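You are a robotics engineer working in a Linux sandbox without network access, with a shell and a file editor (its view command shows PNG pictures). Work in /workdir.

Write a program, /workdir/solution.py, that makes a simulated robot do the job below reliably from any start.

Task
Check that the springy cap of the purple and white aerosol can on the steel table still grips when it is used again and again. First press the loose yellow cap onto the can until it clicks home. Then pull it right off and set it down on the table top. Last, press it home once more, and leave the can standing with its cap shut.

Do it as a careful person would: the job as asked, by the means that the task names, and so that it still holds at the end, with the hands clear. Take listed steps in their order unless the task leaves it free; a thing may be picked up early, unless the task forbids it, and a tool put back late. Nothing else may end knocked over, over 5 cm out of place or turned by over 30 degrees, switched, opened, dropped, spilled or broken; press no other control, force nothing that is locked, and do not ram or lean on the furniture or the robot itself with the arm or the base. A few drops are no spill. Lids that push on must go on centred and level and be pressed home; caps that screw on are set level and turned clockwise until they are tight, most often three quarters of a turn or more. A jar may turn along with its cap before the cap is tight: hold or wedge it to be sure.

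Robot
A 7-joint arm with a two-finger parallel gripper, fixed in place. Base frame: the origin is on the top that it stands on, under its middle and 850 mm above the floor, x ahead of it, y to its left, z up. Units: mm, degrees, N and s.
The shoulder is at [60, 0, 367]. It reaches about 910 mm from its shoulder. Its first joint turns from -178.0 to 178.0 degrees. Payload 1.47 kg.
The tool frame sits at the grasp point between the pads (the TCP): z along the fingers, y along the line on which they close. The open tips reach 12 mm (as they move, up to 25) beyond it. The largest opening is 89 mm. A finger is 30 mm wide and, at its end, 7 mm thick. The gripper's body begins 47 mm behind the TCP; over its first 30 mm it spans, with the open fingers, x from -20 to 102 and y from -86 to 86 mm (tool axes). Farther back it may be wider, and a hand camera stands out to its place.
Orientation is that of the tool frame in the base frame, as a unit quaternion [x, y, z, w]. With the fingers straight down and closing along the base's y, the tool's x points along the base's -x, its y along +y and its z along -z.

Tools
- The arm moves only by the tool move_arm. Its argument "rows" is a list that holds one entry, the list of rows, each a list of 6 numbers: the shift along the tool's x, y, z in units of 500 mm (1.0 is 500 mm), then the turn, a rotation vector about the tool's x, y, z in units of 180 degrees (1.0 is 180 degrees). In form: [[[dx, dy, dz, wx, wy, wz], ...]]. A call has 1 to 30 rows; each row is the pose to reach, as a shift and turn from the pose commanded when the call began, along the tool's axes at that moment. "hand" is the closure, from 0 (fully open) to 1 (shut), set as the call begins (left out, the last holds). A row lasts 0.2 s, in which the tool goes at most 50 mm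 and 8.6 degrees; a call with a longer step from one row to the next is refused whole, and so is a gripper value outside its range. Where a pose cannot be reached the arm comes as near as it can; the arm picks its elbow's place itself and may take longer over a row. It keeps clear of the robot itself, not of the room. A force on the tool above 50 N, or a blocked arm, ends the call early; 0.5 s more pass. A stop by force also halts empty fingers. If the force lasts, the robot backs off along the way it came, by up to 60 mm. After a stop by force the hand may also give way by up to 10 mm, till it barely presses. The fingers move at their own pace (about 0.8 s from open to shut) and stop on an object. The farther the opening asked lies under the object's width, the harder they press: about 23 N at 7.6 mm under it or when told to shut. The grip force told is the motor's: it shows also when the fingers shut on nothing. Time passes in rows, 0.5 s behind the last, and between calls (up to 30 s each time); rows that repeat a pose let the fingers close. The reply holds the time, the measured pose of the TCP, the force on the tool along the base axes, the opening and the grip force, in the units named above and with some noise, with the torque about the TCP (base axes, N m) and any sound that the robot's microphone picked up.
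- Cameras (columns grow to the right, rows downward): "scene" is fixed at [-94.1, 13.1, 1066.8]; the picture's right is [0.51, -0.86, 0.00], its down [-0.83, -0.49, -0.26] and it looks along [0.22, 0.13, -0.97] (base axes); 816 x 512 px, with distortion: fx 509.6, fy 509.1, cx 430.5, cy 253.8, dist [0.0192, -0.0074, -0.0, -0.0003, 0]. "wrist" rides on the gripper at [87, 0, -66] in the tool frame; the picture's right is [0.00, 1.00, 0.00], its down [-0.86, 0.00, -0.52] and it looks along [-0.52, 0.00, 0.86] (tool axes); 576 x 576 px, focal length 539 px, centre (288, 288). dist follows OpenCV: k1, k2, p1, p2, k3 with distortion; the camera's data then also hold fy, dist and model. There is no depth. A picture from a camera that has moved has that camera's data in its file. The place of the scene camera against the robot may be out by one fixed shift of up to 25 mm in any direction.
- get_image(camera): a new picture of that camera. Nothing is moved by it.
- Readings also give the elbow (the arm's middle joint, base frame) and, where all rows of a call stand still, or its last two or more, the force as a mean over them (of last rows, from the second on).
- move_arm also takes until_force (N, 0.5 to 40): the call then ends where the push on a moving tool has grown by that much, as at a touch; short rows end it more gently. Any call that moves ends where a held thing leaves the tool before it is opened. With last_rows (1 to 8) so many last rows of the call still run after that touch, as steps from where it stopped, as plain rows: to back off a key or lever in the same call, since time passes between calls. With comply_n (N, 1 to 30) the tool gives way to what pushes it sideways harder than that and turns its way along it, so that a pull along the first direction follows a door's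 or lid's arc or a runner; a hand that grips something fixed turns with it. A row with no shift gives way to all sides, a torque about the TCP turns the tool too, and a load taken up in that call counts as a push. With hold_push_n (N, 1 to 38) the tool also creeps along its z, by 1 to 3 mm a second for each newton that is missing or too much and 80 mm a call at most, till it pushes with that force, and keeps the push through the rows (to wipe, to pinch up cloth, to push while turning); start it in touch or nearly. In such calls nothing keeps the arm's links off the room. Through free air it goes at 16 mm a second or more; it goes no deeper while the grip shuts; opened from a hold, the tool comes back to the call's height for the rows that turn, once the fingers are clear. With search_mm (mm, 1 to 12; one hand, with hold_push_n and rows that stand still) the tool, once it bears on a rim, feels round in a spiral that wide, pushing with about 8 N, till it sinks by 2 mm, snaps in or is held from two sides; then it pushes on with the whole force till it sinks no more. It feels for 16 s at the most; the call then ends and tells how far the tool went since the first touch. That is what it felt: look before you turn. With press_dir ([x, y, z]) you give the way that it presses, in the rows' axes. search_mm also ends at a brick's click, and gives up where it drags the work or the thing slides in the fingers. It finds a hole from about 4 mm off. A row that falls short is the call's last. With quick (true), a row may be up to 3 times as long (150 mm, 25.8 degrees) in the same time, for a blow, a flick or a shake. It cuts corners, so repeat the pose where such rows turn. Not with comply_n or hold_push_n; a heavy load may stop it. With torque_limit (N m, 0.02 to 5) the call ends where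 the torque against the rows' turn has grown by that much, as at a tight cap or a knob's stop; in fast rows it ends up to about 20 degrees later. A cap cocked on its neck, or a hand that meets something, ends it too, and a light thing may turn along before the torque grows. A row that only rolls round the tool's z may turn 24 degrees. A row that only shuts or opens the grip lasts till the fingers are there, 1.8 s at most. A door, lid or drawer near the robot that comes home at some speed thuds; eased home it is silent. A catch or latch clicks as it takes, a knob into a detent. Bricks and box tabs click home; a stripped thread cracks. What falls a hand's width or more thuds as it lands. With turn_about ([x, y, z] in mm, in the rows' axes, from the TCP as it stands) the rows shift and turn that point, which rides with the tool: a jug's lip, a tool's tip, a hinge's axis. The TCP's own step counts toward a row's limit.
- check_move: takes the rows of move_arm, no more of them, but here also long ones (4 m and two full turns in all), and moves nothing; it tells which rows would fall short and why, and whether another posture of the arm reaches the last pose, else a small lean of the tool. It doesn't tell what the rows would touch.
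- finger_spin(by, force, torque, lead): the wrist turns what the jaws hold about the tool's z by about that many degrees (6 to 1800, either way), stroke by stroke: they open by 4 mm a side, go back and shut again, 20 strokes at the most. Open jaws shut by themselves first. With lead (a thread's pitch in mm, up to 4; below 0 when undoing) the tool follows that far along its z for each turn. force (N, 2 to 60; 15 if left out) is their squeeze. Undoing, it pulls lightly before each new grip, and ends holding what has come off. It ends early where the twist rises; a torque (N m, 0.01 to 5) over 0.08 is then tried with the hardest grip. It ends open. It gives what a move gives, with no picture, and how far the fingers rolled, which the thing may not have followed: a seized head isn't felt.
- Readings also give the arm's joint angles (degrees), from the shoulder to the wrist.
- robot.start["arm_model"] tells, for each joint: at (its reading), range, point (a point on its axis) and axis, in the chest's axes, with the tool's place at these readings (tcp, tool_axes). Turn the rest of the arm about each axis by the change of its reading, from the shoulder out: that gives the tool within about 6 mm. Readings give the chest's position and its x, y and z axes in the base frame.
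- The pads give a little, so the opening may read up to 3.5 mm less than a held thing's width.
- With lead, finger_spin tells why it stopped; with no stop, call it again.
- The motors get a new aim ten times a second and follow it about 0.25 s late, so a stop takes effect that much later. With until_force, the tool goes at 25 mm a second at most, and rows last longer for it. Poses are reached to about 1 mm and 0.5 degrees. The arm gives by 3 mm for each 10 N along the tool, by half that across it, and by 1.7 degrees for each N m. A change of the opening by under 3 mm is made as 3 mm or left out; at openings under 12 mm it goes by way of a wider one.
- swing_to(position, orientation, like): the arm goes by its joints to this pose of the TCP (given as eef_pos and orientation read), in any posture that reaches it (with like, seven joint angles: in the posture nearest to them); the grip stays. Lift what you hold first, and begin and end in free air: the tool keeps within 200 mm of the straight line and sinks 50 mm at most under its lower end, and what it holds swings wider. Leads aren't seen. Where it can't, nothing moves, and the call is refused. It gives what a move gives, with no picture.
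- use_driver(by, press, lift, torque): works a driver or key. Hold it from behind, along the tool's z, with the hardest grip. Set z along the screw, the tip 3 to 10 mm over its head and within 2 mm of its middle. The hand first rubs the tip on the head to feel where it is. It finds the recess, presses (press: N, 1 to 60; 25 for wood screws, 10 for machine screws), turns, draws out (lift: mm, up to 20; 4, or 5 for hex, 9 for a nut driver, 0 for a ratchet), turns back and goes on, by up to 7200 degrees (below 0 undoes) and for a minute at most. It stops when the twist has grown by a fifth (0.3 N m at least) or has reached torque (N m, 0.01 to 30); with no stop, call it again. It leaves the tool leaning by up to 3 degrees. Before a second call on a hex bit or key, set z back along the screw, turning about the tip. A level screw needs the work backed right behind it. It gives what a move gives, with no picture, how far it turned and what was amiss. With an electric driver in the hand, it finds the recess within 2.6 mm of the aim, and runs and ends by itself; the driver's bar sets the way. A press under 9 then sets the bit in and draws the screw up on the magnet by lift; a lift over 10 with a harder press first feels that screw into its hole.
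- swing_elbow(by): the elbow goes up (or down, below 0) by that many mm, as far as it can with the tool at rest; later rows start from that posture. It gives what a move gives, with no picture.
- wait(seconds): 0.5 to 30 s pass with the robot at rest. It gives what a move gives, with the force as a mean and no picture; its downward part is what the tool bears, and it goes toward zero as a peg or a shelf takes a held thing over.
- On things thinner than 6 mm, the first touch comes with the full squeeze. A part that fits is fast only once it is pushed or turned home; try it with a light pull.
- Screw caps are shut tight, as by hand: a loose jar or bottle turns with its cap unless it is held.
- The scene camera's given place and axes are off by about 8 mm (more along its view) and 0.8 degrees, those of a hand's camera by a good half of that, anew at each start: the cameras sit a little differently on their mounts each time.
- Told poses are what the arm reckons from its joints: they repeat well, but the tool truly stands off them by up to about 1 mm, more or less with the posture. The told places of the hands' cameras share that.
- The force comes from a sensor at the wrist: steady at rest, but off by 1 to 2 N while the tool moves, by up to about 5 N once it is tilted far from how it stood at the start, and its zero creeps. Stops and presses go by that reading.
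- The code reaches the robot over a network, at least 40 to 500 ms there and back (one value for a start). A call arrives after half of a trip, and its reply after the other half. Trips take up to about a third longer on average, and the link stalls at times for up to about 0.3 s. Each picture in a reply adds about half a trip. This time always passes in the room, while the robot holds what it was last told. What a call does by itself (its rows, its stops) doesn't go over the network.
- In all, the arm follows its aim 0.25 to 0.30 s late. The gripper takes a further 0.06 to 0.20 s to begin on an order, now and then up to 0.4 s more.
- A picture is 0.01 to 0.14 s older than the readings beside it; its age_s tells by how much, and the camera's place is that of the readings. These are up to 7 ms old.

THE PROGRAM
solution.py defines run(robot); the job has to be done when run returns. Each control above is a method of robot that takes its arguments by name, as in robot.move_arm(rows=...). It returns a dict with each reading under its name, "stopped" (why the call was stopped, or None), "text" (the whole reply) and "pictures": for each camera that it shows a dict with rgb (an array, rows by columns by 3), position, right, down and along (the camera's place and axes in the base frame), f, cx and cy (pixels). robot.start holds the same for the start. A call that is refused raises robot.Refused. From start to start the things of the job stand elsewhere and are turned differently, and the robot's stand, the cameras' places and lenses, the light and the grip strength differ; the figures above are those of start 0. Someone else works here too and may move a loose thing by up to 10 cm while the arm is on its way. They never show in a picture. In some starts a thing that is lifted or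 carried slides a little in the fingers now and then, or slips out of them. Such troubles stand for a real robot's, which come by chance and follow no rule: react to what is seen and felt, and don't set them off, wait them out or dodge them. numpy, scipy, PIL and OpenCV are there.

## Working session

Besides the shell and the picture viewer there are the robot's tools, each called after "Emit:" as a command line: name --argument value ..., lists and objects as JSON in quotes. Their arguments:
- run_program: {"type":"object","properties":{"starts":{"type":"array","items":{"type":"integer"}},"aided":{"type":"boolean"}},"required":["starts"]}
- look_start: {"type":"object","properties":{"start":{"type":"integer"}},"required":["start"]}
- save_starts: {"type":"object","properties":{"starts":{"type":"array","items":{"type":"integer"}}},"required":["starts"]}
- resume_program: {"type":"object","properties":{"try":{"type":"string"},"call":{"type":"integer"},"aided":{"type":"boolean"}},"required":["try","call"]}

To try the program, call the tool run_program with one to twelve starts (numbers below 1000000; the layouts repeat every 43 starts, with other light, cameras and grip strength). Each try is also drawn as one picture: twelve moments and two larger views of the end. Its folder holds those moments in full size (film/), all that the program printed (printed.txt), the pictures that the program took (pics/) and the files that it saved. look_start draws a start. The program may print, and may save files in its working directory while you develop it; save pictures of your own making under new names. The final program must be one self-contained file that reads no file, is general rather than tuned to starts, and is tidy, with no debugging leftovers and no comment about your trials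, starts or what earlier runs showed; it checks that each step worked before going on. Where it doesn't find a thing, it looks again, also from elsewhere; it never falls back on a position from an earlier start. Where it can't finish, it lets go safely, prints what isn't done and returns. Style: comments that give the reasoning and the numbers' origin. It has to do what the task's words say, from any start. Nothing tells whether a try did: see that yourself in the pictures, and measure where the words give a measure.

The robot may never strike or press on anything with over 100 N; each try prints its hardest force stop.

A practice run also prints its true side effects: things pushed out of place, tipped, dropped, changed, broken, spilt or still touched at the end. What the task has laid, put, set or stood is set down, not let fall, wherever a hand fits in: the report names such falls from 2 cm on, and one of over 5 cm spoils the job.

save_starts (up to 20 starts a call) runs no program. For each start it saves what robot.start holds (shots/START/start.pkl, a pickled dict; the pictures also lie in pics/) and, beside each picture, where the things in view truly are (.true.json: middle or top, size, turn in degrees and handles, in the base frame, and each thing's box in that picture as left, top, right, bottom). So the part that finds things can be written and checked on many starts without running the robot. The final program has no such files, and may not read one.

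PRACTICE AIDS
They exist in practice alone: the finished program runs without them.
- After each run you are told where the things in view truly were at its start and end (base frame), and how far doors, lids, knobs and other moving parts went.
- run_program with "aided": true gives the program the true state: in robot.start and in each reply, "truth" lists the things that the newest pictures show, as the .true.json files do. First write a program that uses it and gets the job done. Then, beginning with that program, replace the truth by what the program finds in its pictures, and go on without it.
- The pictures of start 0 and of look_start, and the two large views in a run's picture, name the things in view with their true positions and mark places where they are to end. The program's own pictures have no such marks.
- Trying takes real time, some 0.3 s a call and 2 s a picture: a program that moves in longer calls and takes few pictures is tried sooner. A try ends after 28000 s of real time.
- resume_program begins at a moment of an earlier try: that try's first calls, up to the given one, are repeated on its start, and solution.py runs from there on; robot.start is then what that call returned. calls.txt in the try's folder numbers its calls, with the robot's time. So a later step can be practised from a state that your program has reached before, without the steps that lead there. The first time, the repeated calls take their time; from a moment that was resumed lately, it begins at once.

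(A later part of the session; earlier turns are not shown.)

```bash
cd /workdir; ls dev; wc -l dev/main.py; md5sum solution.py dev/main*.py
```

```text
brief.py
data.py
dbg.py
e1.py
e2.py
e3.py
e4.py
e5.py
ed.py
flip.py
kin.py
lib.py
m.jpg
m2.jpg
main.py
main_v1.py
main_v2.py
main_v3.py
main_v4.py
main_v5.py
main_v6a.py
main_v6b.py
main_v6c.py
main_v6d.py
main_v6e.py
main_v7.py
main_v8.py
main_v8a.py
main_v9a.py
main_v9b.py
main_v9c.py
main_v9d.py
main_v9e.py
mk.sh
mont.py
ov.py
p.py
part1.py
part2.py
part3.py
plate.py
pre.py
probe83.py
probe98.py
r.jpg
rect.py
room.py
see.sh
sheet.py
sheet0.jpg
sheet1.jpg
sheet2.jpg
sheet3.jpg
t1.py
t10.py
t11.py
t12.py
t13.py
t14.py
t15.py
t16.py
t17.py
t18.py
t19.py
t2.py
t20.py
t21.py
t22.py
t23.py
t24.py
t25.py
t26.py
t27.py
t28.py
t29.out
t29.py
t3.py
t30.py
t4.py
t5.py
t6.py
t7.py
t8.py
t9.py
tipsim.py
unwrap.py
v12.png
v83.png
v98.png
vis.py
x1.py
x2.py
x3.py
x4.py
x5.py
x6.py
x7.py
1236 dev/main.py
ff9844ff66340ba46b797fc86dece2de  solution.py
0d641ddb3b6dc0db4cf9a40059d24e54  dev/main.py
0e25f32705298f71048b7a1384794665  dev/main_v1.py
2f5ff911ce40414f56cd40600c65faf1  dev/main_v2.py
72ca88c15bbca69a13bc3cb3c65b5551  dev/main_v3.py
35785eb2fcb49fa57ba6e0eddcc14149  dev/main_v4.py
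388807e2b6f8c19ff6ef7b194d4bff15  dev/main_v5.py
55b2fd6f0a64c07acda0922cf79d1f41  dev/main_v6a.py
b74b2142fa66ef93f4b8f080cb2f9699  dev/main_v6b.py
52a3f7fe173c6887fcdcf48a64faf0bc  dev/main_v6c.py
63d85ee5d123cb1072397cf1dc95f1a4  dev/main_v6d.py
e3dfea12a74710af432cc48e98a5da17  dev/main_v6e.py
ede8b9b68096f0c75e52e9a3376f70d2  dev/main_v7.py
ff9844ff66340ba46b797fc86dece2de  dev/main_v8.py
ff9844ff66340ba46b797fc86dece2de  dev/main_v8a.py
494417dba5699758c618a4f34f89f3e6  dev/main_v9a.py
c8c43107613f807b00d8fabaeddc3d34  dev/main_v9b.py
b22299c8cd0a3941e146efbc5708011b  dev/main_v9c.py
2ec497ce43f77b6044bdeaeca650094c  dev/main_v9d.py
0d641ddb3b6dc0db4cf9a40059d24e54  dev/main_v9e.py
```

```bash
cd /workdir; sed -n 1,420p dev/main.py
```

```text
"""Press the cap onto the aerosol can, pull it off, set it down, and press it home again.

The cap holds a little more than the can weighs, so a plain pull only lifts the can, and there is
no second hand to hold it. The can is therefore carried by its cap to the edge of the robot's
mounting plate and rests lightly against that edge while the cap is pulled: friction holds it back.
At the end the can is put back in its place.

Can and cap are found by colour and measured by fitting their outlines to the hand camera's
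pictures. Every step is checked by sight, sound or force, and is repeated if it did not work.

Units are mm, degrees and N, in the base frame. An "azimuth" is an angle about the arm's first
axis. The hand's "yaw" is the way its camera stands out, and its "bearing" is yaw minus azimuth:
0 with the camera outward.
"""
from collections import namedtuple
from contextlib import suppress

import cv2
import numpy as np
from scipy.ndimage import map_coordinates
from scipy.optimize import least_squares
from scipy.spatial.transform import Rotation

UP = np.array([0.0, 0.0, 1.0])
UPRIGHT = np.eye(3)
BEARINGS = range(-180, 181, 5)

# The can and its cap, as measured with the cameras and the wrist's force sensor.
RADIUS = 33.0               # of both
CAP_HEIGHT = 60.0
CAN_HEIGHT = 230.0          # up to the tip of the nozzle
SEAT = 200.0                # height of the cap's rim when it is shut
LABEL = (10.0, 152.0)       # the purple part of the can; the white collar follows up to 194
CAN_WEIGHT = 5.0
PRESS = 17.0                # the cap clicks home at about 12 N

# The robot. Its mounting plate is a slab that overhangs the table; these are its measured corners.
FIRST_AXIS = np.array([60.0, 0.0])
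PLATE_LOW = np.array([-150.0, -129.0])
PLATE_HIGH = np.array([137.0, 212.0])
PLATE_UNDER = 68.0
PLATE_TOP = 100.0

# Radii from the first axis between which the hand has room.
NEAR = 150.0                # within it, the wrist has to stay farther out than the fingers
FAR = 340.0                 # beyond it, a wall or what hangs on it may be in the way

# How far the hand leans toward its camera's side.
LEAN = 12.0                 # as a rule: the camera then sees the can's body past a held cap
STEEP = 32.0                # near the first axis: puts the wrist 130 mm farther out
TIPPED = -35.0              # turns a cap taken at LEAN by 47 degrees, to its balance on an edge: atan(33 / 30)

# Heights of the TCP.
GRIP = 33.0                 # over the cap's rim: the tips, up to 25 mm lower, stay clear of table and can
HOVER = 140.0               # over a loose cap, which is then in full view
PASS = 270.0                # the tips pass over the bare can
OVER_CAP = SEAT + 95        # the tips pass over the shut cap
OVER_CAN = SEAT + 105       # a held cap passes 40 mm over the nozzle
TRAVEL = 320.0              # the same for a cap that has slid far down in the fingers

# Openings of the gripper. The thin cap gives, so these lie well under its 66 mm.
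OPEN = 89.0
LIGHT = 59.0                # about 7 N: carries the loose cap and leaves it nearly round
FIRM = 55.0                 # the full squeeze, once the can backs the cap's wall


class Failure(Exception):
    """A step could not be done."""


# ---------------------------------------------------------------------------------------- geometry

def wrap(angle):
    return (angle + 180) % 360 - 180


def heading(angle):
    return np.array([np.cos(np.radians(angle)), np.sin(np.radians(angle))])


def polar(place):
    """Azimuth and radius of a place."""
    x, y = place[:2] - FIRST_AXIS
    return np.degrees(np.arctan2(y, x)), np.hypot(x, y)


def distance(a, b):
    """Distance as seen from above."""
    return np.linalg.norm(a[..., :2] - b[..., :2], axis=-1)


def at(place, height):
    return np.array([place[0], place[1], height])


def polyline(corners, count):
    return np.concatenate([np.linspace(a, b, count) for a, b in zip(corners, corners[1:])])


def grid_around(point, spread, step):
    steps = [np.arange(-half, half + 1, step) for half in spread]
    return point + np.stack(np.meshgrid(*steps), -1).reshape(-1, 3)


def hand_axes(yaw, lean=LEAN):
    """Orientation of the hand with its fingers down."""
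    return Rotation.from_euler("ZXY", [yaw, 180, -lean], degrees=True)


def pose_at(azimuth, radius, height, bearing):
    return at(FIRST_AXIS + radius * heading(azimuth), height), hand_axes(azimuth + bearing)


def plate_gap(places):
    """Distance to the mounting plate as seen from above; negative inside its outline."""
    beyond = np.maximum(PLATE_LOW - places[..., :2], places[..., :2] - PLATE_HIGH)
    return np.linalg.norm(np.maximum(beyond, 0), axis=-1) + np.minimum(beyond.max(-1), 0)


def clear_of_plate(place, margin=RADIUS + 18):
    """The nearest place that far from the plate; by default a cap and a finger beside it fit in."""
    away = plate_gap(place[:2] + 0.1 * np.eye(2)) - plate_gap(place[:2] - 0.1 * np.eye(2))
    return place[:2] + max(0, margin - plate_gap(place)) * away / np.linalg.norm(away)


# ---------------------------------------------------------------------------------------- planning

# Points on the hand in tool axes, after the gripper's given sizes: the front of its body, the open
# fingertips, and the side of the wrist (45 mm in radius) that faces away from the camera.
HAND = np.concatenate([
    polyline([(-20, -86, -47), (20, -86, -47), (102, -45, -47), (102, 45, -47),
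              (20, 86, -47), (-20, 86, -47), (-20, -86, -47), (102, 0, -47)], 12),
    *(polyline([(-15, y, 15), (15, y, 15)], 3) for y in (-55, 55)),
    *(polyline([(x, y, -300), (x, y, -90)], 12) for x, y in 45 * heading(np.arange(90, 271, 45)).T)])


def ring_pose(azimuth, bearing):
    """A travelling pose. The table is cramped, so hand and camera keep within 320 mm of the first axis."""
    return pose_at(azimuth, 215 - 35 * heading(bearing)[0], TRAVEL, bearing)


def gap_to_can(hand, wrist, fingers, can):
    """Room between the standing can and the hand's points, or the motor of the sixth joint.

    By the arm's model that motor sits 76 mm from the wrist toward the arm's foot. It is about 45 mm
    in radius, sticks out 105 mm to one side, and comes down to the can's dome when the hand leans.
    """
    side = np.cross(at(FIRST_AXIS, wrist[2]) - wrist, fingers)
    side /= np.linalg.norm(side)
    motor = wrist + 76 * np.cross(fingers, side) + np.outer(np.linspace(-10, 60, 4), side)
    return min(np.maximum(distance(hand, can) - RADIUS, hand[:, 2] - CAN_HEIGHT).min(),
               np.hypot(distance(motor, can), np.maximum(motor[:, 2] - SEAT, 0)).min() - RADIUS - 45)


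def bearing_cost(tcp, bearing, can=None, lean=LEAN):
    """How awkward this bearing is at this place. The weights rank the risks: a knock counts most."""
    axes = hand_axes(polar(tcp)[0] + bearing, lean)
    hand, fingers = axes.apply(HAND) + tcp, axes.apply([0, 0, 1])
    wrist = tcp - 247 * fingers     # by the arm's model
    gap = np.maximum(plate_gap(hand), hand[:, 2] - PLATE_TOP).min()
    if can is not None and distance(can, tcp) > RADIUS:
        to_can = gap_to_can(hand, wrist, fingers, can)
        if to_can < 0:
            return np.inf
        gap = min(gap, to_can)
    # The elbow folds only so far: the wrist has to stay 200 mm from the first axis, and 245 mm when
    # the hand is down at the table.
    cramped = (245 if tcp[2] < 150 else 200) - polar(wrist)[1]
    overreach = distance(hand, FIRST_AXIS).max() - 320
    return (40 * max(0, 3 - gap) + 8 * max(0, 25 - gap) + 3 * max(0, cramped) + max(0, overreach)
            + 0.15 * abs(bearing))


def shunned(bearing, failed):
    """Extra cost near bearings that did not work, enough to outweigh any mild awkwardness."""
    return sum(300 for other in failed if abs(wrap(bearing - other)) < 35)


def best_bearings(cost):
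    """Up to four clearly different bearings that are not much worse than the best one, which leads."""
    costs = {bearing: cost(bearing) for bearing in BEARINGS}
    ranked = []
    for bearing in sorted(costs, key=costs.get):
        if costs[bearing] < min(costs.values()) + 120 and all(abs(bearing - other) >= 20 for other in ranked):
            ranked.append(bearing)
    return ranked[:4]


def resting_places(cap, can):
    """Places to set the cap down: on the arc from where it stood to the can, as both are on the table.

    A radius of 190 mm or more is within easy reach, and up to 30 mm short of FAR the hand has room.
    """
    azimuth, radius = polar(cap)
    return [clear_of_plate(FIRST_AXIS + np.clip(radius, 190, FAR - 30) * heading(each))
            for each in np.linspace(azimuth, polar(can)[0], 6)]


def route_between(corners, first, last):
    """Stations (place, bearing) about 25 mm apart. The hand turns late, once it is well drawn in."""
    lengths = np.cumsum(np.r_[0, distance(corners[1:], corners[:-1]) + 0.01])
    count = int(max(lengths[-1] / 25, abs(last - first) / 8)) + 2
    return [(np.array([np.interp(t * lengths[-1], lengths, part) for part in corners.T]),
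             first + (last - first) * t * t) for t in np.linspace(0, 1, count)]


def routes_to_plate(can, first, rests):
    """Routes for the can to 7 mm before an edge of the plate, best first, each with that edge's normal.

    The can comes straight in to a radius of 240 mm before it goes round, away from the things at
    the wall. At the edge a pad has to face the plate: pushed the other way, the can would swing
    between the pads.
    """
    azimuth, radius = polar(can)
    via = FIRST_AXIS + min(radius, 240) * heading(azimuth)
    options = []
    for side, along in ((0, 1), (90, 0), (-90, 0)):
        normal = heading(side)
        for slide in np.linspace(PLATE_LOW[along] + 12, PLATE_HIGH[along] - 12, 20):
            spot = np.clip(1000 * normal, PLATE_LOW, PLATE_HIGH) + (RADIUS + 7) * normal
            spot[along] = slide
            grazing = RADIUS + 5 - plate_gap(np.linspace(via, spot, 30)[3:]).min()
            cramped = 155 - polar(spot)[1]
            # The hand needs 110 mm between the can and a resting place, preferably the cap's own.
            crowding = min(6 * rank + max(0, 110 - distance(spot, rest)) for rank, rest in enumerate(rests))
            cost = distance(via, spot) + 20 * max(0, grazing) + 20 * max(0, cramped) + 5 * crowding
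            for turn in (-105, -90, -75, 75, 90, 105):
                last = wrap(side + turn - polar(spot)[0])
                awkward = bearing_cost(at(spot, SEAT + GRIP), last) + 0.2 * abs(last - first) + abs(abs(turn) - 90)
                options.append((cost + awkward, spot, last, normal))
    for _, spot, last, normal in sorted(options, key=lambda option: option[0])[:60]:
        yield route_between(np.array([can, via, spot]), first, last), normal


# ------------------------------------------------------------------------------------------ seeing

class Shape(namedtuple("Shape", "name radius low high solid")):
    """A solid cylinder, or just a band round one, between two heights over its foot."""

    def outline(self, eye, count, frame):
        """Its outline from `eye`, as four runs of points: bottom, one side, top, the other side.

        Places count from the foot, and the rows of `frame` are the shape's axes. An end shows its
        near arc, or its far arc where the eye looks onto the end face of a solid.
        """
        eye = eye @ np.linalg.inv(frame)
        facing = np.arctan2(eye[..., 1], eye[..., 0])[..., None]
        away = np.maximum(np.hypot(eye[..., 0], eye[..., 1]), self.radius + 1)
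        half = np.arccos(self.radius / away)[..., None]
        t = (np.arange(count) + 0.5) / count
        bottom = 2 * t * (half - np.pi * (self.solid & (eye[..., 2:] < self.low))) - half
        top = 2 * t * (np.pi * (self.solid & (eye[..., 2:] > self.high)) - half) + half
        turn = facing[..., None] + np.stack([bottom, half + 0 * t, top, 0 * t - half], -2)
        z = self.low + (self.high - self.low) * np.stack([0 * t, t, 0 * t + 1, 1 - t])
        return np.stack([self.radius * np.cos(turn), self.radius * np.sin(turn), z + 0 * turn], -1) @ frame


CAN = Shape("can", RADIUS, *LABEL, False)
COLLAR = Shape("collar", RADIUS, LABEL[1], 194.0, False)
CAP = Shape("cap", RADIUS - 0.3, 0.0, CAP_HEIGHT, True)             # its rounded edges look a trifle smaller
SKIRT = Shape("skirt", CAP.radius, 0.0, CAP_HEIGHT - 1.5, False)    # the wall of a cap whose top is in the hand


class Fit(namedtuple("Fit", "foot axis support")):
    """Where a shape is, and what share of each run of its outline the picture bears out."""

    @property
    def middle(self):
        return self.foot + CAP_HEIGHT / 2 * self.axis

    @property
    def lying(self):
        return abs(self.axis[2]) < 0.95     # over 18 degrees off the vertical

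    @property
    def upright(self):
        return self.axis[2] >= 0.95

    @property
    def yaw(self):
        return np.degrees(np.arctan2(self.axis[1], self.axis[0]))


class Picture:
    """One camera picture, and the means to find the can and the cap in it."""

    def __init__(self, data):
        self.eye = np.array(data["position"], float)
        self.axes = np.array([data["right"], data["down"], data["along"]], float)
        self.focal = np.array([data["f"], data.get("fy", data["f"])], float)
        self.centre = np.array([data["cx"], data["cy"]], float)
        self.dist = data.get("dist", (0, 0, 0, 0, 0))
        rgb = np.asarray(data["rgb"], np.float32)
        self.size = np.array(rgb.shape[1::-1])
        # Steel, walls and robot are grey, so the well-lit pale pixels give the colour cast away.
        top = rgb.max(2)
        grey = rgb[(top - rgb.min(2) < 0.25 * top) & (top > 50) & (top < 245)]
        if len(grey) > 1000:
            rgb = rgb / np.median(grey / grey.mean(1, keepdims=True), axis=0)
        red, green, blue = self.colours = cv2.split(cv2.GaussianBlur(rgb, (0, 0), 0.8))
        # The excess of green is positive for yellow, negative for purple, and nil for grey and wood.
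        excess = 2 * green - red - blue
        self.tint = {CAP: excess, SKIRT: excess, CAN: -excess, COLLAR: red + green - 2 * blue}
        # As a share of the brightness it holds in shade too (the 30 tames the grain in the dark).
        # The masks are half on at 7 % and 11 %; the second terms rule out green and red.
        total = red + green + blue + 30
        self.mask = {CAP: np.clip(np.minimum(excess, red - blue) / total / 0.07 - 0.5, 0, 1),
                     CAN: np.clip(np.minimum(-excess, 4 * (blue - green)) / total / 0.11 - 0.5, 0, 1)}

    def pixels(self, points):
        seen = (points - self.eye) @ self.axes.T
        xy = np.clip(seen[..., :2] / np.maximum(seen[..., 2:], 1), -1.5, 1.5)   # the lens model folds back beyond
        r2 = (xy ** 2).sum(-1, keepdims=True)
        k1, k2, _, _, k3 = self.dist
        return xy * (1 + r2 * (k1 + r2 * (k2 + r2 * k3))) * self.focal + self.centre

    def inside(self, pixels):
        return ((pixels > 1) & (pixels < self.size - 2)).all(-1)

    def behind_plate(self, points):
        """Which points the overhanging plate hides; their edges are not to be expected."""
        sight = points - self.eye
        shares = [np.clip((level - self.eye[2]) / np.minimum(sight[..., 2:], -1), 0, 1)
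                  for level in (PLATE_UNDER, PLATE_TOP)]
        crossing = np.any([plate_gap(self.eye + share * sight) < 0 for share in shares], 0)
        return crossing & (points[..., 2] < PLATE_UNDER)

    @staticmethod
    def sample(image, pixels):
        flat = map_coordinates(image, [pixels[..., 1].ravel(), pixels[..., 0].ravel()], order=1)
        return flat.reshape(pixels.shape[:-1])

    def contour(self, points):
        """An outline's pixels, its outward normals, and the scale there in pixels per mm."""
        pixels = self.pixels(points)
        along = np.gradient(pixels, axis=-2)
        normals = along[..., ::-1] * [-1, 1] / (np.linalg.norm(along, axis=-1, keepdims=True) + 1e-9)
        scale = self.focal[0] / np.linalg.norm(points - self.eye, axis=-1, keepdims=True)
        return pixels, normals, scale

    def best_match(self, shape, feet, frame=UPRIGHT):
        """The foot whose outline best has the colour inside and none outside, and its score up to 1."""
        points = shape.outline(self.eye - feet, 10, frame) + feet[:, None, None]
        pixels, normals, scale = self.contour(points)
        inner, middle, outer = (pixels + normals * scale * mm for mm in (-4, -1.5, 4))
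        mask = self.mask[shape]
        gain = np.maximum(self.sample(mask, inner), self.sample(mask, middle)) - self.sample(mask, outer)
        # The steel mirrors a thing below its foot, so the bottom run counts least and the top most.
        # Dividing by 24 at least, of 40 in all, keeps an outline that is barely in view from winning.
        in_view = self.inside(inner) & self.inside(outer) & ~self.behind_plate(points)
        weight = in_view * np.array([[0.5], [1], [1.5], [1]])
        scores = (gain * weight).sum((1, 2)) / np.maximum(weight.sum((1, 2)), 24)
        return feet[scores.argmax()], scores.max()

    def search(self, shape):
        """The best match anywhere near the robot. A cap may also be on the plate or partly under it."""
        feet = grid_around(at(FIRST_AXIS, 0), (520, 520, 0), 4.0)
        feet = feet[distance(feet, FIRST_AXIS) < 520]
        gap = plate_gap(feet)
        feet = np.r_[feet[gap > -20], feet[gap < 0] + PLATE_TOP * UP] if shape is CAP else feet[gap > 0]
        # Only places whose axis touches the colour are worth scoring.
        near = cv2.dilate(np.uint8(self.mask[shape] > 0.5), np.ones((15, 15)))
        axis = np.outer(np.linspace(shape.low, shape.high, 6), UP)
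        feet = feet[self.sample(near, self.pixels(feet[:, None] + axis)).any(1)]
        return self.best_match(shape, feet) if len(feet) else (None, 0.0)

    def edges(self, shape, points, reach, close):
        """Edge pixels within `reach` mm across an outline, its normals, and which edges are real."""
        pixels, normals, scale = self.contour(points)
        offsets = np.maximum(reach * scale, 3) * np.linspace(-1, 1, 41)
        probes = pixels[..., None, :] + normals[..., None, :] * offsets[..., None]

        def slope(image):
            return np.gradient(self.sample(image, probes), axis=-1) / np.gradient(offsets, axis=-1)

        # The tint tells the right edge from others, but it fades toward a cylinder's sides. Once
        # the outline is close, the sides therefore go by the change of all three colours.
        strength = -slope(self.tint[shape])
        if close:
            strength[1::2] = np.linalg.norm([slope(colour)[1::2] for colour in self.colours], axis=0)
        # The centroid of the peak's crest places the edge to a fraction of a pixel.
        peak = strength.max(-1, keepdims=True)
        best = np.take_along_axis(offsets, strength.argmax(-1)[..., None], -1)
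        crest = np.maximum(strength - 0.6 * peak, 0) * (abs(offsets - best) < 2.5) + 1e-9
        found = pixels + normals * (crest * offsets).sum(-1, keepdims=True) / crest.sum(-1, keepdims=True)
        # A real edge about halves the tint and stands out of the grain: by 20 levels, or by 10 for
        # a cap that may lie in the plate's shade, or by 10 levels a pixel at the sides.
        inner, outer = (self.sample(self.tint[shape], found + normals * px) for px in (-3, 3))
        good = (inner > (10 if shape is CAP else 20)) & (outer < 0.55 * inner)
        if close:
            good[1::2] = peak[1::2, :, 0] > 10
        return found, normals, good & self.inside(probes).all(-1) & ~self.behind_plate(points)

    def fit(self, shape, foot, doubts, frame=UPRIGHT):
        """Refine a guess on the picture's edges, in ever narrower passes; None with too few edges.

        `doubts` says how far the guess may be out in height (mm) and in its two tilts (degrees).
        For a thing on the table these are the camera's own errors, about 4 mm and half a degree.
        """
        pose = np.array([*foot, 0.0, 0.0])
        guess, doubt = pose.copy(), np.array([30, 30, *doubts])

        def tilt(values):
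            return Rotation.from_rotvec(values[3:] @ frame[:2], degrees=True)

        def misses(values):
            points = tilt(values).apply(own[good]) + values[:3]
            return ((self.pixels(points) - found[good]) * normals[good]).sum(1)

        def misfit(values):     # Cauchy's loss, so that print, glints and fingers do not pull
            off = misses(values) / (0.5 * reach)
            return np.r_[np.sign(off) * np.sqrt(np.log1p(off ** 2)) * 0.25 * reach, (values - guess) / doubt]

        for reach in (8, 5, 3, 1.5, 1):
            turn, runs = tilt(pose), []
            for part in (CAN, COLLAR) if shape is CAN else (shape,):
                own = part.outline(turn.inv().apply(self.eye - pose[:3]), 30, frame)
                runs.append((own, *self.edges(part, own @ turn.as_matrix().T + pose[:3], reach, reach < 8)))
            own, found, normals, good = map(np.concatenate, zip(*runs))
            if good.sum() < 20:
```

```bash
cd /workdir; sed -n 420,830p dev/main.py
```

```text
            if good.sum() < 20:
                return None
            pose = least_squares(misfit, pose, max_nfev=30).x
        # An edge within about a pixel bears a point out; a hidden point speaks neither for nor against.
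        hits = good.copy()
        hits[good] = abs(misses(pose)) < 1.2
        hidden = self.behind_plate(own @ tilt(pose).as_matrix().T + pose[:3])
        return Fit(pose[:3], tilt(pose).apply(frame[2]), (hits + 0.4 * hidden).mean(1))

    def standing_can(self, guess=None):
        """The can, if it is seen standing on the table."""
        foot, score = self.search(CAN)
        feet = [] if guess is None else [at(guess, 0)]
        if score > 0.15:
            # Its mirror image blurs the distance, so fits also begin nearer and farther, by twice their reach.
            away = at(foot - self.eye, 0) / max(distance(foot, self.eye), 1)
            feet += [foot + shift * away for shift in (0, 16, -16)]
        fits = [self.fit(CAN, each, (4, 0.5, 0.5)) for each in feet]
        best = max((fit for fit in fits if fit and abs(fit.foot[2]) < 22),
                   key=lambda fit: fit.support.sum(), default=None)
        # The label's top edge fixes the height, so it must show, as must a third of the 8 runs in all.
        return best if best and best.support[2] > 0.3 and best.support.sum() > 2.8 else None

    def cap_near(self, rim, spread, part=CAP, frame=UPRIGHT, doubts=(20, 4, 4)):
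        """A cap off the table, with the middle of its rim within `spread` of `rim`."""
        foot, score = self.best_match(CAP, grid_around(rim, spread, 3.0), frame)
        return self.fit(part, foot, doubts, frame) if score > 0.3 else None

    def cap_on(self, can):
        """The cap, if it is on this can, shut or not, with over half of its outline to be seen."""
        seat = can.foot + SEAT * can.axis
        cap = self.cap_near(seat, (6, 6, 12))
        return cap if cap and cap.support.sum() > 2.2 and np.linalg.norm(cap.foot - seat) < 20 else None

    def tipped_caps(self, foot, tilt):
        """Fits of a cap near `foot` that lies on its side (tilt 90) or leans on something."""
        middle = foot + heading(tilt) @ [CAP_HEIGHT / 2, RADIUS] * UP
        lying, matches = tilt == 90, []
        for yaw in np.linspace(0, 180 if lying else 360, 12, endpoint=False):
            frame = Rotation.from_euler("yz", [tilt, yaw], degrees=True).as_matrix().T
            feet = grid_around(middle - CAP_HEIGHT / 2 * frame[2], (40, 40, 0), 4.0)
            matches.append((*self.best_match(CAP, feet, frame), frame))
        fits = [self.fit(CAP, guess, (4, 20, 0.5 if lying else 20), frame)
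                for guess, _, frame in sorted(matches, key=lambda match: -match[1])[:2]]
        # A leaning cap has one more freedom, so it takes more than half of the outline to prove it.
        return [fit for fit in fits
                if fit and fit.support.sum() > (2 if lying else 2.6) and abs(fit.middle[2] - middle[2]) < 22]

    def loose_cap(self):
        """The loose cap: standing, which is preferred in doubt, or else lying or leaning after a fall."""
        foot, score = self.search(CAP)
        if score < 0.2:
            return None
        fit = self.fit(CAP, foot, (4, 0.5, 0.5))
        standing = [fit] if fit and fit.support[2] > 0.5 and abs(fit.foot[2] - foot[2]) < 22 else []
        fits = standing + self.tipped_caps(foot, 90) or self.tipped_caps(foot, 40)
        return max(fits, key=lambda fit: fit.support.sum() + 0.5 * (not fit.lying), default=None)

    def by_its_ends(self, cap):
        """The fit with its axis from the open end to the closed one.

        The closed end is evenly lit; inside the open end it is darker by far than on the rim.
        """
        toward = cap.axis * np.sign(cap.axis @ (self.eye - cap.middle))
        rays = heading(np.arange(0, 360, 15)).T @ np.linalg.svd(toward[None])[2][1:]
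        radii = np.array([20, 23, 26, 29.5, 30.5, 31.5, 32.5])[:, None, None]     # three inside, four on the rim
        pixels = self.pixels(cap.middle + CAP_HEIGHT / 2 * toward + radii * rays)
        light = self.sample(self.colours[1], pixels)[:, self.inside(pixels).all(0)]
        hollow = light.size and np.median(light[:3].mean(0) / light[3:].max(0)) < 0.75
        axis = -toward if hollow else toward
        return Fit(cap.middle - CAP_HEIGHT / 2 * axis, axis, cap.support)


# ------------------------------------------------------------------------------------------ moving

class Arm:
    """Moves in base coordinates, and keeps track of what is held and what has been heard.

    A mast stands behind the robot, and the elbow meets it with the first joint near -44 degrees.
    The arm thus works on one side of it or the other: "right" is with that joint under -92.
    """

    def __init__(self, robot):
        self.robot = robot
        self.state = robot.start
        self.model = robot.start["arm_model"]
        self.chest = np.array(robot.start["chest position"], float)
        self.opening = OPEN
        self.holding = False
        self.sounds = ""

    @property
    def position(self):
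        return np.array(self.state["eef_pos"], float)

    @property
    def axes(self):
        return Rotation.from_quat(self.state["orientation"])

    @property
    def joints(self):
        return self.state["joint angles"]

    @property
    def force(self):
        return np.array(self.state.get("mean force", self.state["force"]), float)

    @property
    def yaw(self):
        x, y, _ = self.axes.apply([0, 1, 0])
        return np.degrees(np.arctan2(x, -y))

    @property
    def lean(self):
        return -np.degrees(np.arcsin(self.axes.apply([1, 0, 0])[2]))

    @property
    def bearing(self):
        """Near half a turn, the last joint, which turns against the bearing, tells its sign."""
        bearing = wrap(self.yaw - polar(self.position)[0])
        if abs(bearing) > 120 and bearing * self.joints[6] > 0:
            bearing -= 360 * np.sign(bearing)
        return bearing

    @property
    def faces_right(self):
        return self.joints[0] < -44

    @property
    def cap_shut(self):
        """The cap snaps as it goes home and pops as it comes off; the later sound counts."""
        return self.sounds.rfind("snap") > self.sounds.rfind("pop")

    def listen(self, reply):
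        self.sounds += reply.get("text", "").partition("heard")[2].partition("\n")[0]
        return reply

    def look(self, camera="wrist"):
        return Picture(self.listen(self.robot.get_image(camera=camera))["pictures"][camera])

    def command(self, control, **arguments):
        """Run a control and return why it stopped. A grip gone slack closes by 4 mm to feel for the cap."""
        self.state = self.listen(control(**arguments))
        stopped = self.state["stopped"] or ""
        if self.holding and self.state["grasp_force"] < 1:
            self.grip(max(self.opening - 4, 45))
        return stopped

    def closure(self, opening):
        """The `hand` argument for this opening, which is noted as the one asked."""
        self.opening = opening
        return 1 - opening / OPEN

    def grip(self, opening):
        """Four still rows give the fingers their 0.8 s. Never quite shut, they press only on a thing."""
        self.holding = False
        self.command(self.robot.move_arm, rows=[[[0] * 6] * 4], hand=self.closure(opening))
        self.holding = opening < OPEN and self.state["grasp_force"] > 1

    def rows(self, poses):
        """Poses as the robot's rows, in units of 500 mm and 180 degrees."""
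        back, rows = self.axes.inv(), [[0] * 6]
        for place, axes in poses:
            turn = (back * axes).as_rotvec() / np.pi
            if np.linalg.norm(turn - rows[-1][3:]) > 1.2:       # past half a turn the vector flips: undo that
                turn *= 1 - 2 / np.linalg.norm(turn)
            rows.append(np.r_[back.apply(place - self.position) / 500, turn].tolist())
        return [rows[1:]]

    def miss(self, pose):
        """How far the hand is from a pose; a degree counts 2 mm, as it does for the camera."""
        return np.linalg.norm(pose[0] - self.position) + 2 * np.degrees((pose[1].inv() * self.axes).magnitude())

    def follow(self, poses, step=40.0, settle=0, **options):
        """Go through the poses in straight lines, and tell whether the last one was reached.

        Rows stay under the limits of 50 mm and 8.6 degrees. `settle` repeats the last row, which
        brings the arm to rest and makes the force reading a mean.
        """
        path, (here, facing) = [], (self.position, self.axes)
        for place, axes in poses:
            turn = (facing.inv() * axes).as_rotvec(degrees=True)
            count = int(max(np.linalg.norm(place - here) / step, np.linalg.norm(turn) / 7.5)) + 1
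            path += [(here + t * (place - here), facing * Rotation.from_rotvec(t * turn, degrees=True))
                     for t in np.arange(1, count + 1) / count]
            here, facing = place, axes
        hitches = 0
        while path:
            part, path = path[:24], path[24:]
            rows = self.rows(part + part[-1:] * (0 if path else settle))
            stopped = self.command(self.robot.move_arm, rows=rows, **options)
            options.pop("hand", None)
            # Two stops are no reason to give up: the elbow came too near the robot's own body, or
            # the cap was reported lost but is still in the fingers.
            if hitches < 4 and ("robot's body" in stopped or "left the tool" in stopped and self.holding):
                hitches += 1
                if "robot's body" in stopped:
                    self.command(self.robot.swing_elbow, by=-15)
                path = part[np.argmin([self.miss(pose) for pose in part]):] + path
            elif stopped or self.miss(part[-1]) > 12:
                return False
        return True

    def move(self, position, axes=None, **options):
        return self.follow([(position, self.axes if axes is None else axes)], **options)

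    def reaches(self, poses):
        return "fall short" not in self.listen(self.robot.check_move(rows=self.rows(poses)))["text"]

    def posture(self, pose, guess, first_range):
        """Joint angles for a pose by the arm's model, with the upper arm twisted as little as may be."""
        model = self.model
        joints = list(zip(model["at"], np.array(model["point"]), np.array(model["axis"])))

        def misfit(angles):
            tcp, axes = np.array(model["tcp"]), Rotation.from_matrix(np.transpose(model["tool_axes"]))
            for angle, (rest, point, axis) in zip(angles[::-1], joints[::-1]):
                turn = Rotation.from_rotvec(axis * (angle - rest), degrees=True)
                tcp, axes = turn.apply(tcp - point) + point, turn * axes
            askew = (axes.inv() * pose[1]).as_rotvec(degrees=True)
            return np.r_[tcp + self.chest - pose[0], 3 * askew, 0.05 * angles[2]]

        # 20 degrees short of each limit leave room for the rows that follow; the elbow can spare only 10.
        low, high = np.transpose(model["range"]) + [[20], [-20]]
        low[0], high[0] = first_range
        high[3] += 10
        found = least_squares(misfit, np.clip(guess, low + 1, high - 1), bounds=(low, high), xtol=1e-4)
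        return found.x if np.linalg.norm(found.fun) < 15 else None

    def swing(self, pose, bearing, right):
        """Go to a pose by the joints, on one side of the mast, and farther from it if that is refused."""
        folded = [polar(pose[0])[0], -40, 0, 130, 0, 100, -bearing]     # elbow up and behind, fingers down
        for margin in (0, 10, 20):
            like = self.posture(pose, folded, (-155, -92 - margin) if right else (-8 + margin, 155))
            if like is None:
                break
            with suppress(self.robot.Refused):
                for _ in range(3):
                    stopped = self.command(self.robot.swing_to, position=pose[0].tolist(),
                                           orientation=pose[1].as_quat().tolist(), like=like.tolist())
                    if not ("left the tool" in stopped and self.holding):
                        break
                return not stopped and self.miss(pose) < 12
        return False

    def back_off(self):
        """A hand far out with its camera outward retreats 60 mm, lest the camera sweep along a wall."""
        if abs(self.bearing) < 80 and polar(self.position)[1] > 350:
            self.move(self.position - at(60 * heading(self.yaw), 0), step=15)

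    def draw_in(self):
        """Rise to travelling height and come in to the ring, where the hand can swing freely."""
        poses = [(at(self.position, max(self.position[2], TRAVEL)), self.axes)]
        ring = ring_pose(polar(self.position)[0], self.bearing)
        if polar(self.position)[1] > polar(ring[0])[1] + 25:
            poses.append(ring)
        if self.miss(poses[-1]) > 10:
            self.follow(poses)

    def swing_round(self, azimuth, bearing, right):
        """Go to this pose on the ring. Fails also where the cap is lost on the way."""
        held = self.holding
        self.draw_in()
        if self.joints[1] > 0:
            # The elbow has come up from the table the other way round the shoulder. No swing leads
            # out of that posture, but rows work in it.
            now = polar(self.position)[0], self.bearing
            ring = [ring_pose(*each) for each in np.linspace(now, (azimuth, bearing), 10)]
            return self.reaches(ring) and self.follow(ring)
        if right != self.faces_right:
            # With the hand high and close in, the upper arm is upright enough to pass the mast, and
            # the whole arm stays within 230 mm of the first axis.
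            for side, height in ((not right, 480), (not right, 695), (right, 695), (right, 480)):
                if not self.swing(pose_at(-102 if side else 0, 125, height, 0), 0, side):
                    return False
        return self.holding == held and self.swing(ring_pose(azimuth, bearing), bearing, right)

    def sides(self, azimuth):
        """The sides of the mast from which the twisted arm reaches this azimuth, the present one first."""
        return [right for right in (self.faces_right, not self.faces_right)
                if (azimuth < -48 if right else azimuth > -112)]

    def go_over(self, tcp, hover, bearings, lean=LEAN, offset=0):
        """Hover over `tcp` with the first of the bearings at which the arm can also get down to it.

        The hand stops `offset` mm to its camera's side. Far out it feels its way, and a touch rules
        that bearing out. Fails also where the cap is lost on the way.
        """
        held, (azimuth, radius) = self.holding, polar(tcp)
        care = {"until_force": 10} if radius > FAR else {}
        choices = [(side, bearing) for side in self.sides(azimuth) for bearing in bearings]
        if bearings and distance(self.position, tcp) < 60 and abs(bearings[0] - self.bearing) < 25:
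            choices.insert(0, (None, bearings[0]))      # nearly there: no swing is needed
        for side, bearing in choices:
            if side is None or self.swing_round(azimuth, bearing, side):
                yaw = azimuth + bearing
                height = max(hover, self.position[2] if side is None else TRAVEL)
                over = at(tcp[:2] + offset * heading(yaw), height)
                way = [(at(self.position, height), self.axes), (over, hand_axes(yaw))]
                # The lean comes on the way down, or at once where the offset makes room for it.
                down = [(over + t * (tcp - over), hand_axes(yaw, LEAN + min(t + offset / 45, 1) * (lean - LEAN)))
                        for t in (1 / 3, 2 / 3, 1)]
                if self.reaches(way + down) and self.follow(way + [(at(over, hover), hand_axes(yaw))], **care):
                    return True
            if self.holding != held:
                break
        return False


# ----------------------------------------------------------------------------------------- the job

class Job:
    """The steps of the job, and what has been seen so far."""

    def __init__(self, robot):
        self.arm = Arm(robot)
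        self.can = None             # where the can was last seen or put
        self.cap = None             # the cap's last fit while it was not in the hand
        self.rests = []             # places to set the cap down
        self.route = []             # the can's way from its own place to the plate
        self.normal = None          # of the plate's edge at the end of that route
        self.can_bearing = None     # the route's bearing at the station that the can has reached
        self.empty_force = 0.0      # the upward force reading while the hand bears nothing

    # Finding things

    def note(self):
        """Look with the hand camera, remember what it shows, and return the fits by shape."""
        picture = self.arm.look()
        can, cap = picture.standing_can(self.can), None
        if can:
            self.can = can.foot[:2]
        if not self.arm.holding:
            cap = can and picture.cap_on(can) or picture.loose_cap()
            if cap:
                cap = self.cap = picture.by_its_ends(cap)
        return {CAN: can, CAP: cap}

    def find(self, shape):
        """Look from one place after another until the hand camera sees the can or the cap.

        The scene camera is coarse and the arm hides much from it, so it only says where to look.
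        When it has nothing new to say, the hand goes round the table, half a picture at a time.
        """
        arm, aims = self.arm, []
        known = self.can if shape is CAN else self.cap and self.cap.middle
        last = polar(arm.position if known is None else known)[0]
        sweep = sorted(range(-120, 111, 23), key=lambda aim: abs(aim - last))
        if known is not None:
            sweep.insert(0, last)

        def seen_from(azimuth, bearing):
            return any(arm.swing_round(azimuth, bearing, right) for right in arm.sides(azimuth)) and self.note()[shape]

        while sweep and len(aims) < 16:
            hint, score = arm.look("scene").search(shape)
            fresh = score > 0.1 and all(abs(polar(hint)[0] - aim) > 6 for aim in aims)
            aims.append(polar(hint)[0] if fresh else sweep.pop(0))
            # The camera looks back past the fingers, so the hand stands 38 degrees beyond its aim,
            # away from the mast. A held cap blocks that view and leaves only the nearer ground.
            side = -1 if aims[-1] > 60 or arm.faces_right else 1
            if seen_from(aims[-1] + side * (10 if arm.holding else 38), 90 * side):
                return
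        # Looking inward shows what is under the plate's overhang.
        if not any(seen_from(aim, 0) for aim in (last, last - 40, last + 40)):
            raise Failure(f"the {shape.name} cannot be found")

    def look_for(self, shape):
        if not self.note()[shape]:
            self.find(shape)

    def survey(self):
        self.arm.back_off()
        self.find(CAN)
        if self.cap is None:
            self.find(CAP)

    def go_over_can(self, hover, failed=()):
        """Hover over the can, at the route's bearing once there is one, and not at those that failed."""
        arm, tcp = self.arm, at(self.can, SEAT + GRIP)
        usual, weight = (arm.bearing, 0.05) if self.can_bearing is None else (self.can_bearing, 1)
        bearings = best_bearings(
            lambda bearing: bearing_cost(tcp, bearing) + weight * abs(bearing - usual) + shunned(bearing, failed))
        # 15 mm to the camera's side, a held cap leaves more of the can in view.
        held = arm.holding
        if not arm.go_over(tcp, hover, bearings, offset=15 * held) and held == arm.holding:
            raise Failure("the arm cannot get over the can")

    # The loose cap

    def cap_approach(self, cap, tcp, blocked):
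        """The lean and the bearings for taking the cap.

        The camera should point outward near the arm's foot, and inward far out, which turns the
        hand's flat side to the wall. A lying cap is taken square on, and best with the camera toward
        its closed end, which tipping then turns up. Next best is the open end; taken by both ends
        it can only be moved.
        """
        azimuth, radius = polar(cap.middle)

        def cost(lean, bearing):
            quarters = wrap(azimuth + bearing - cap.yaw) / 90
            awkward = (0, 130, 100)[abs(round(quarters))] + 1200 * (quarters - round(quarters)) ** 2
            awry = radius < NEAR and abs(bearing) > 40 or radius > FAR and abs(bearing) < 140
            # After a steep grip an upright cap has to be taken a second time; any other has to anyway.
            steep = (200 if cap.upright else 30) * (lean == STEEP)
            return (bearing_cost(tcp, bearing, self.can, lean) + awkward * cap.lying + 250 * awry + steep
                    + 0.05 * abs(bearing - self.arm.bearing) + shunned(bearing, blocked))

        # From a radius of 250 mm on, the wrist is far enough out at the usual lean.
        leans = [STEEP] if radius < NEAR else [LEAN, STEEP] if radius < 250 else [LEAN]
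```

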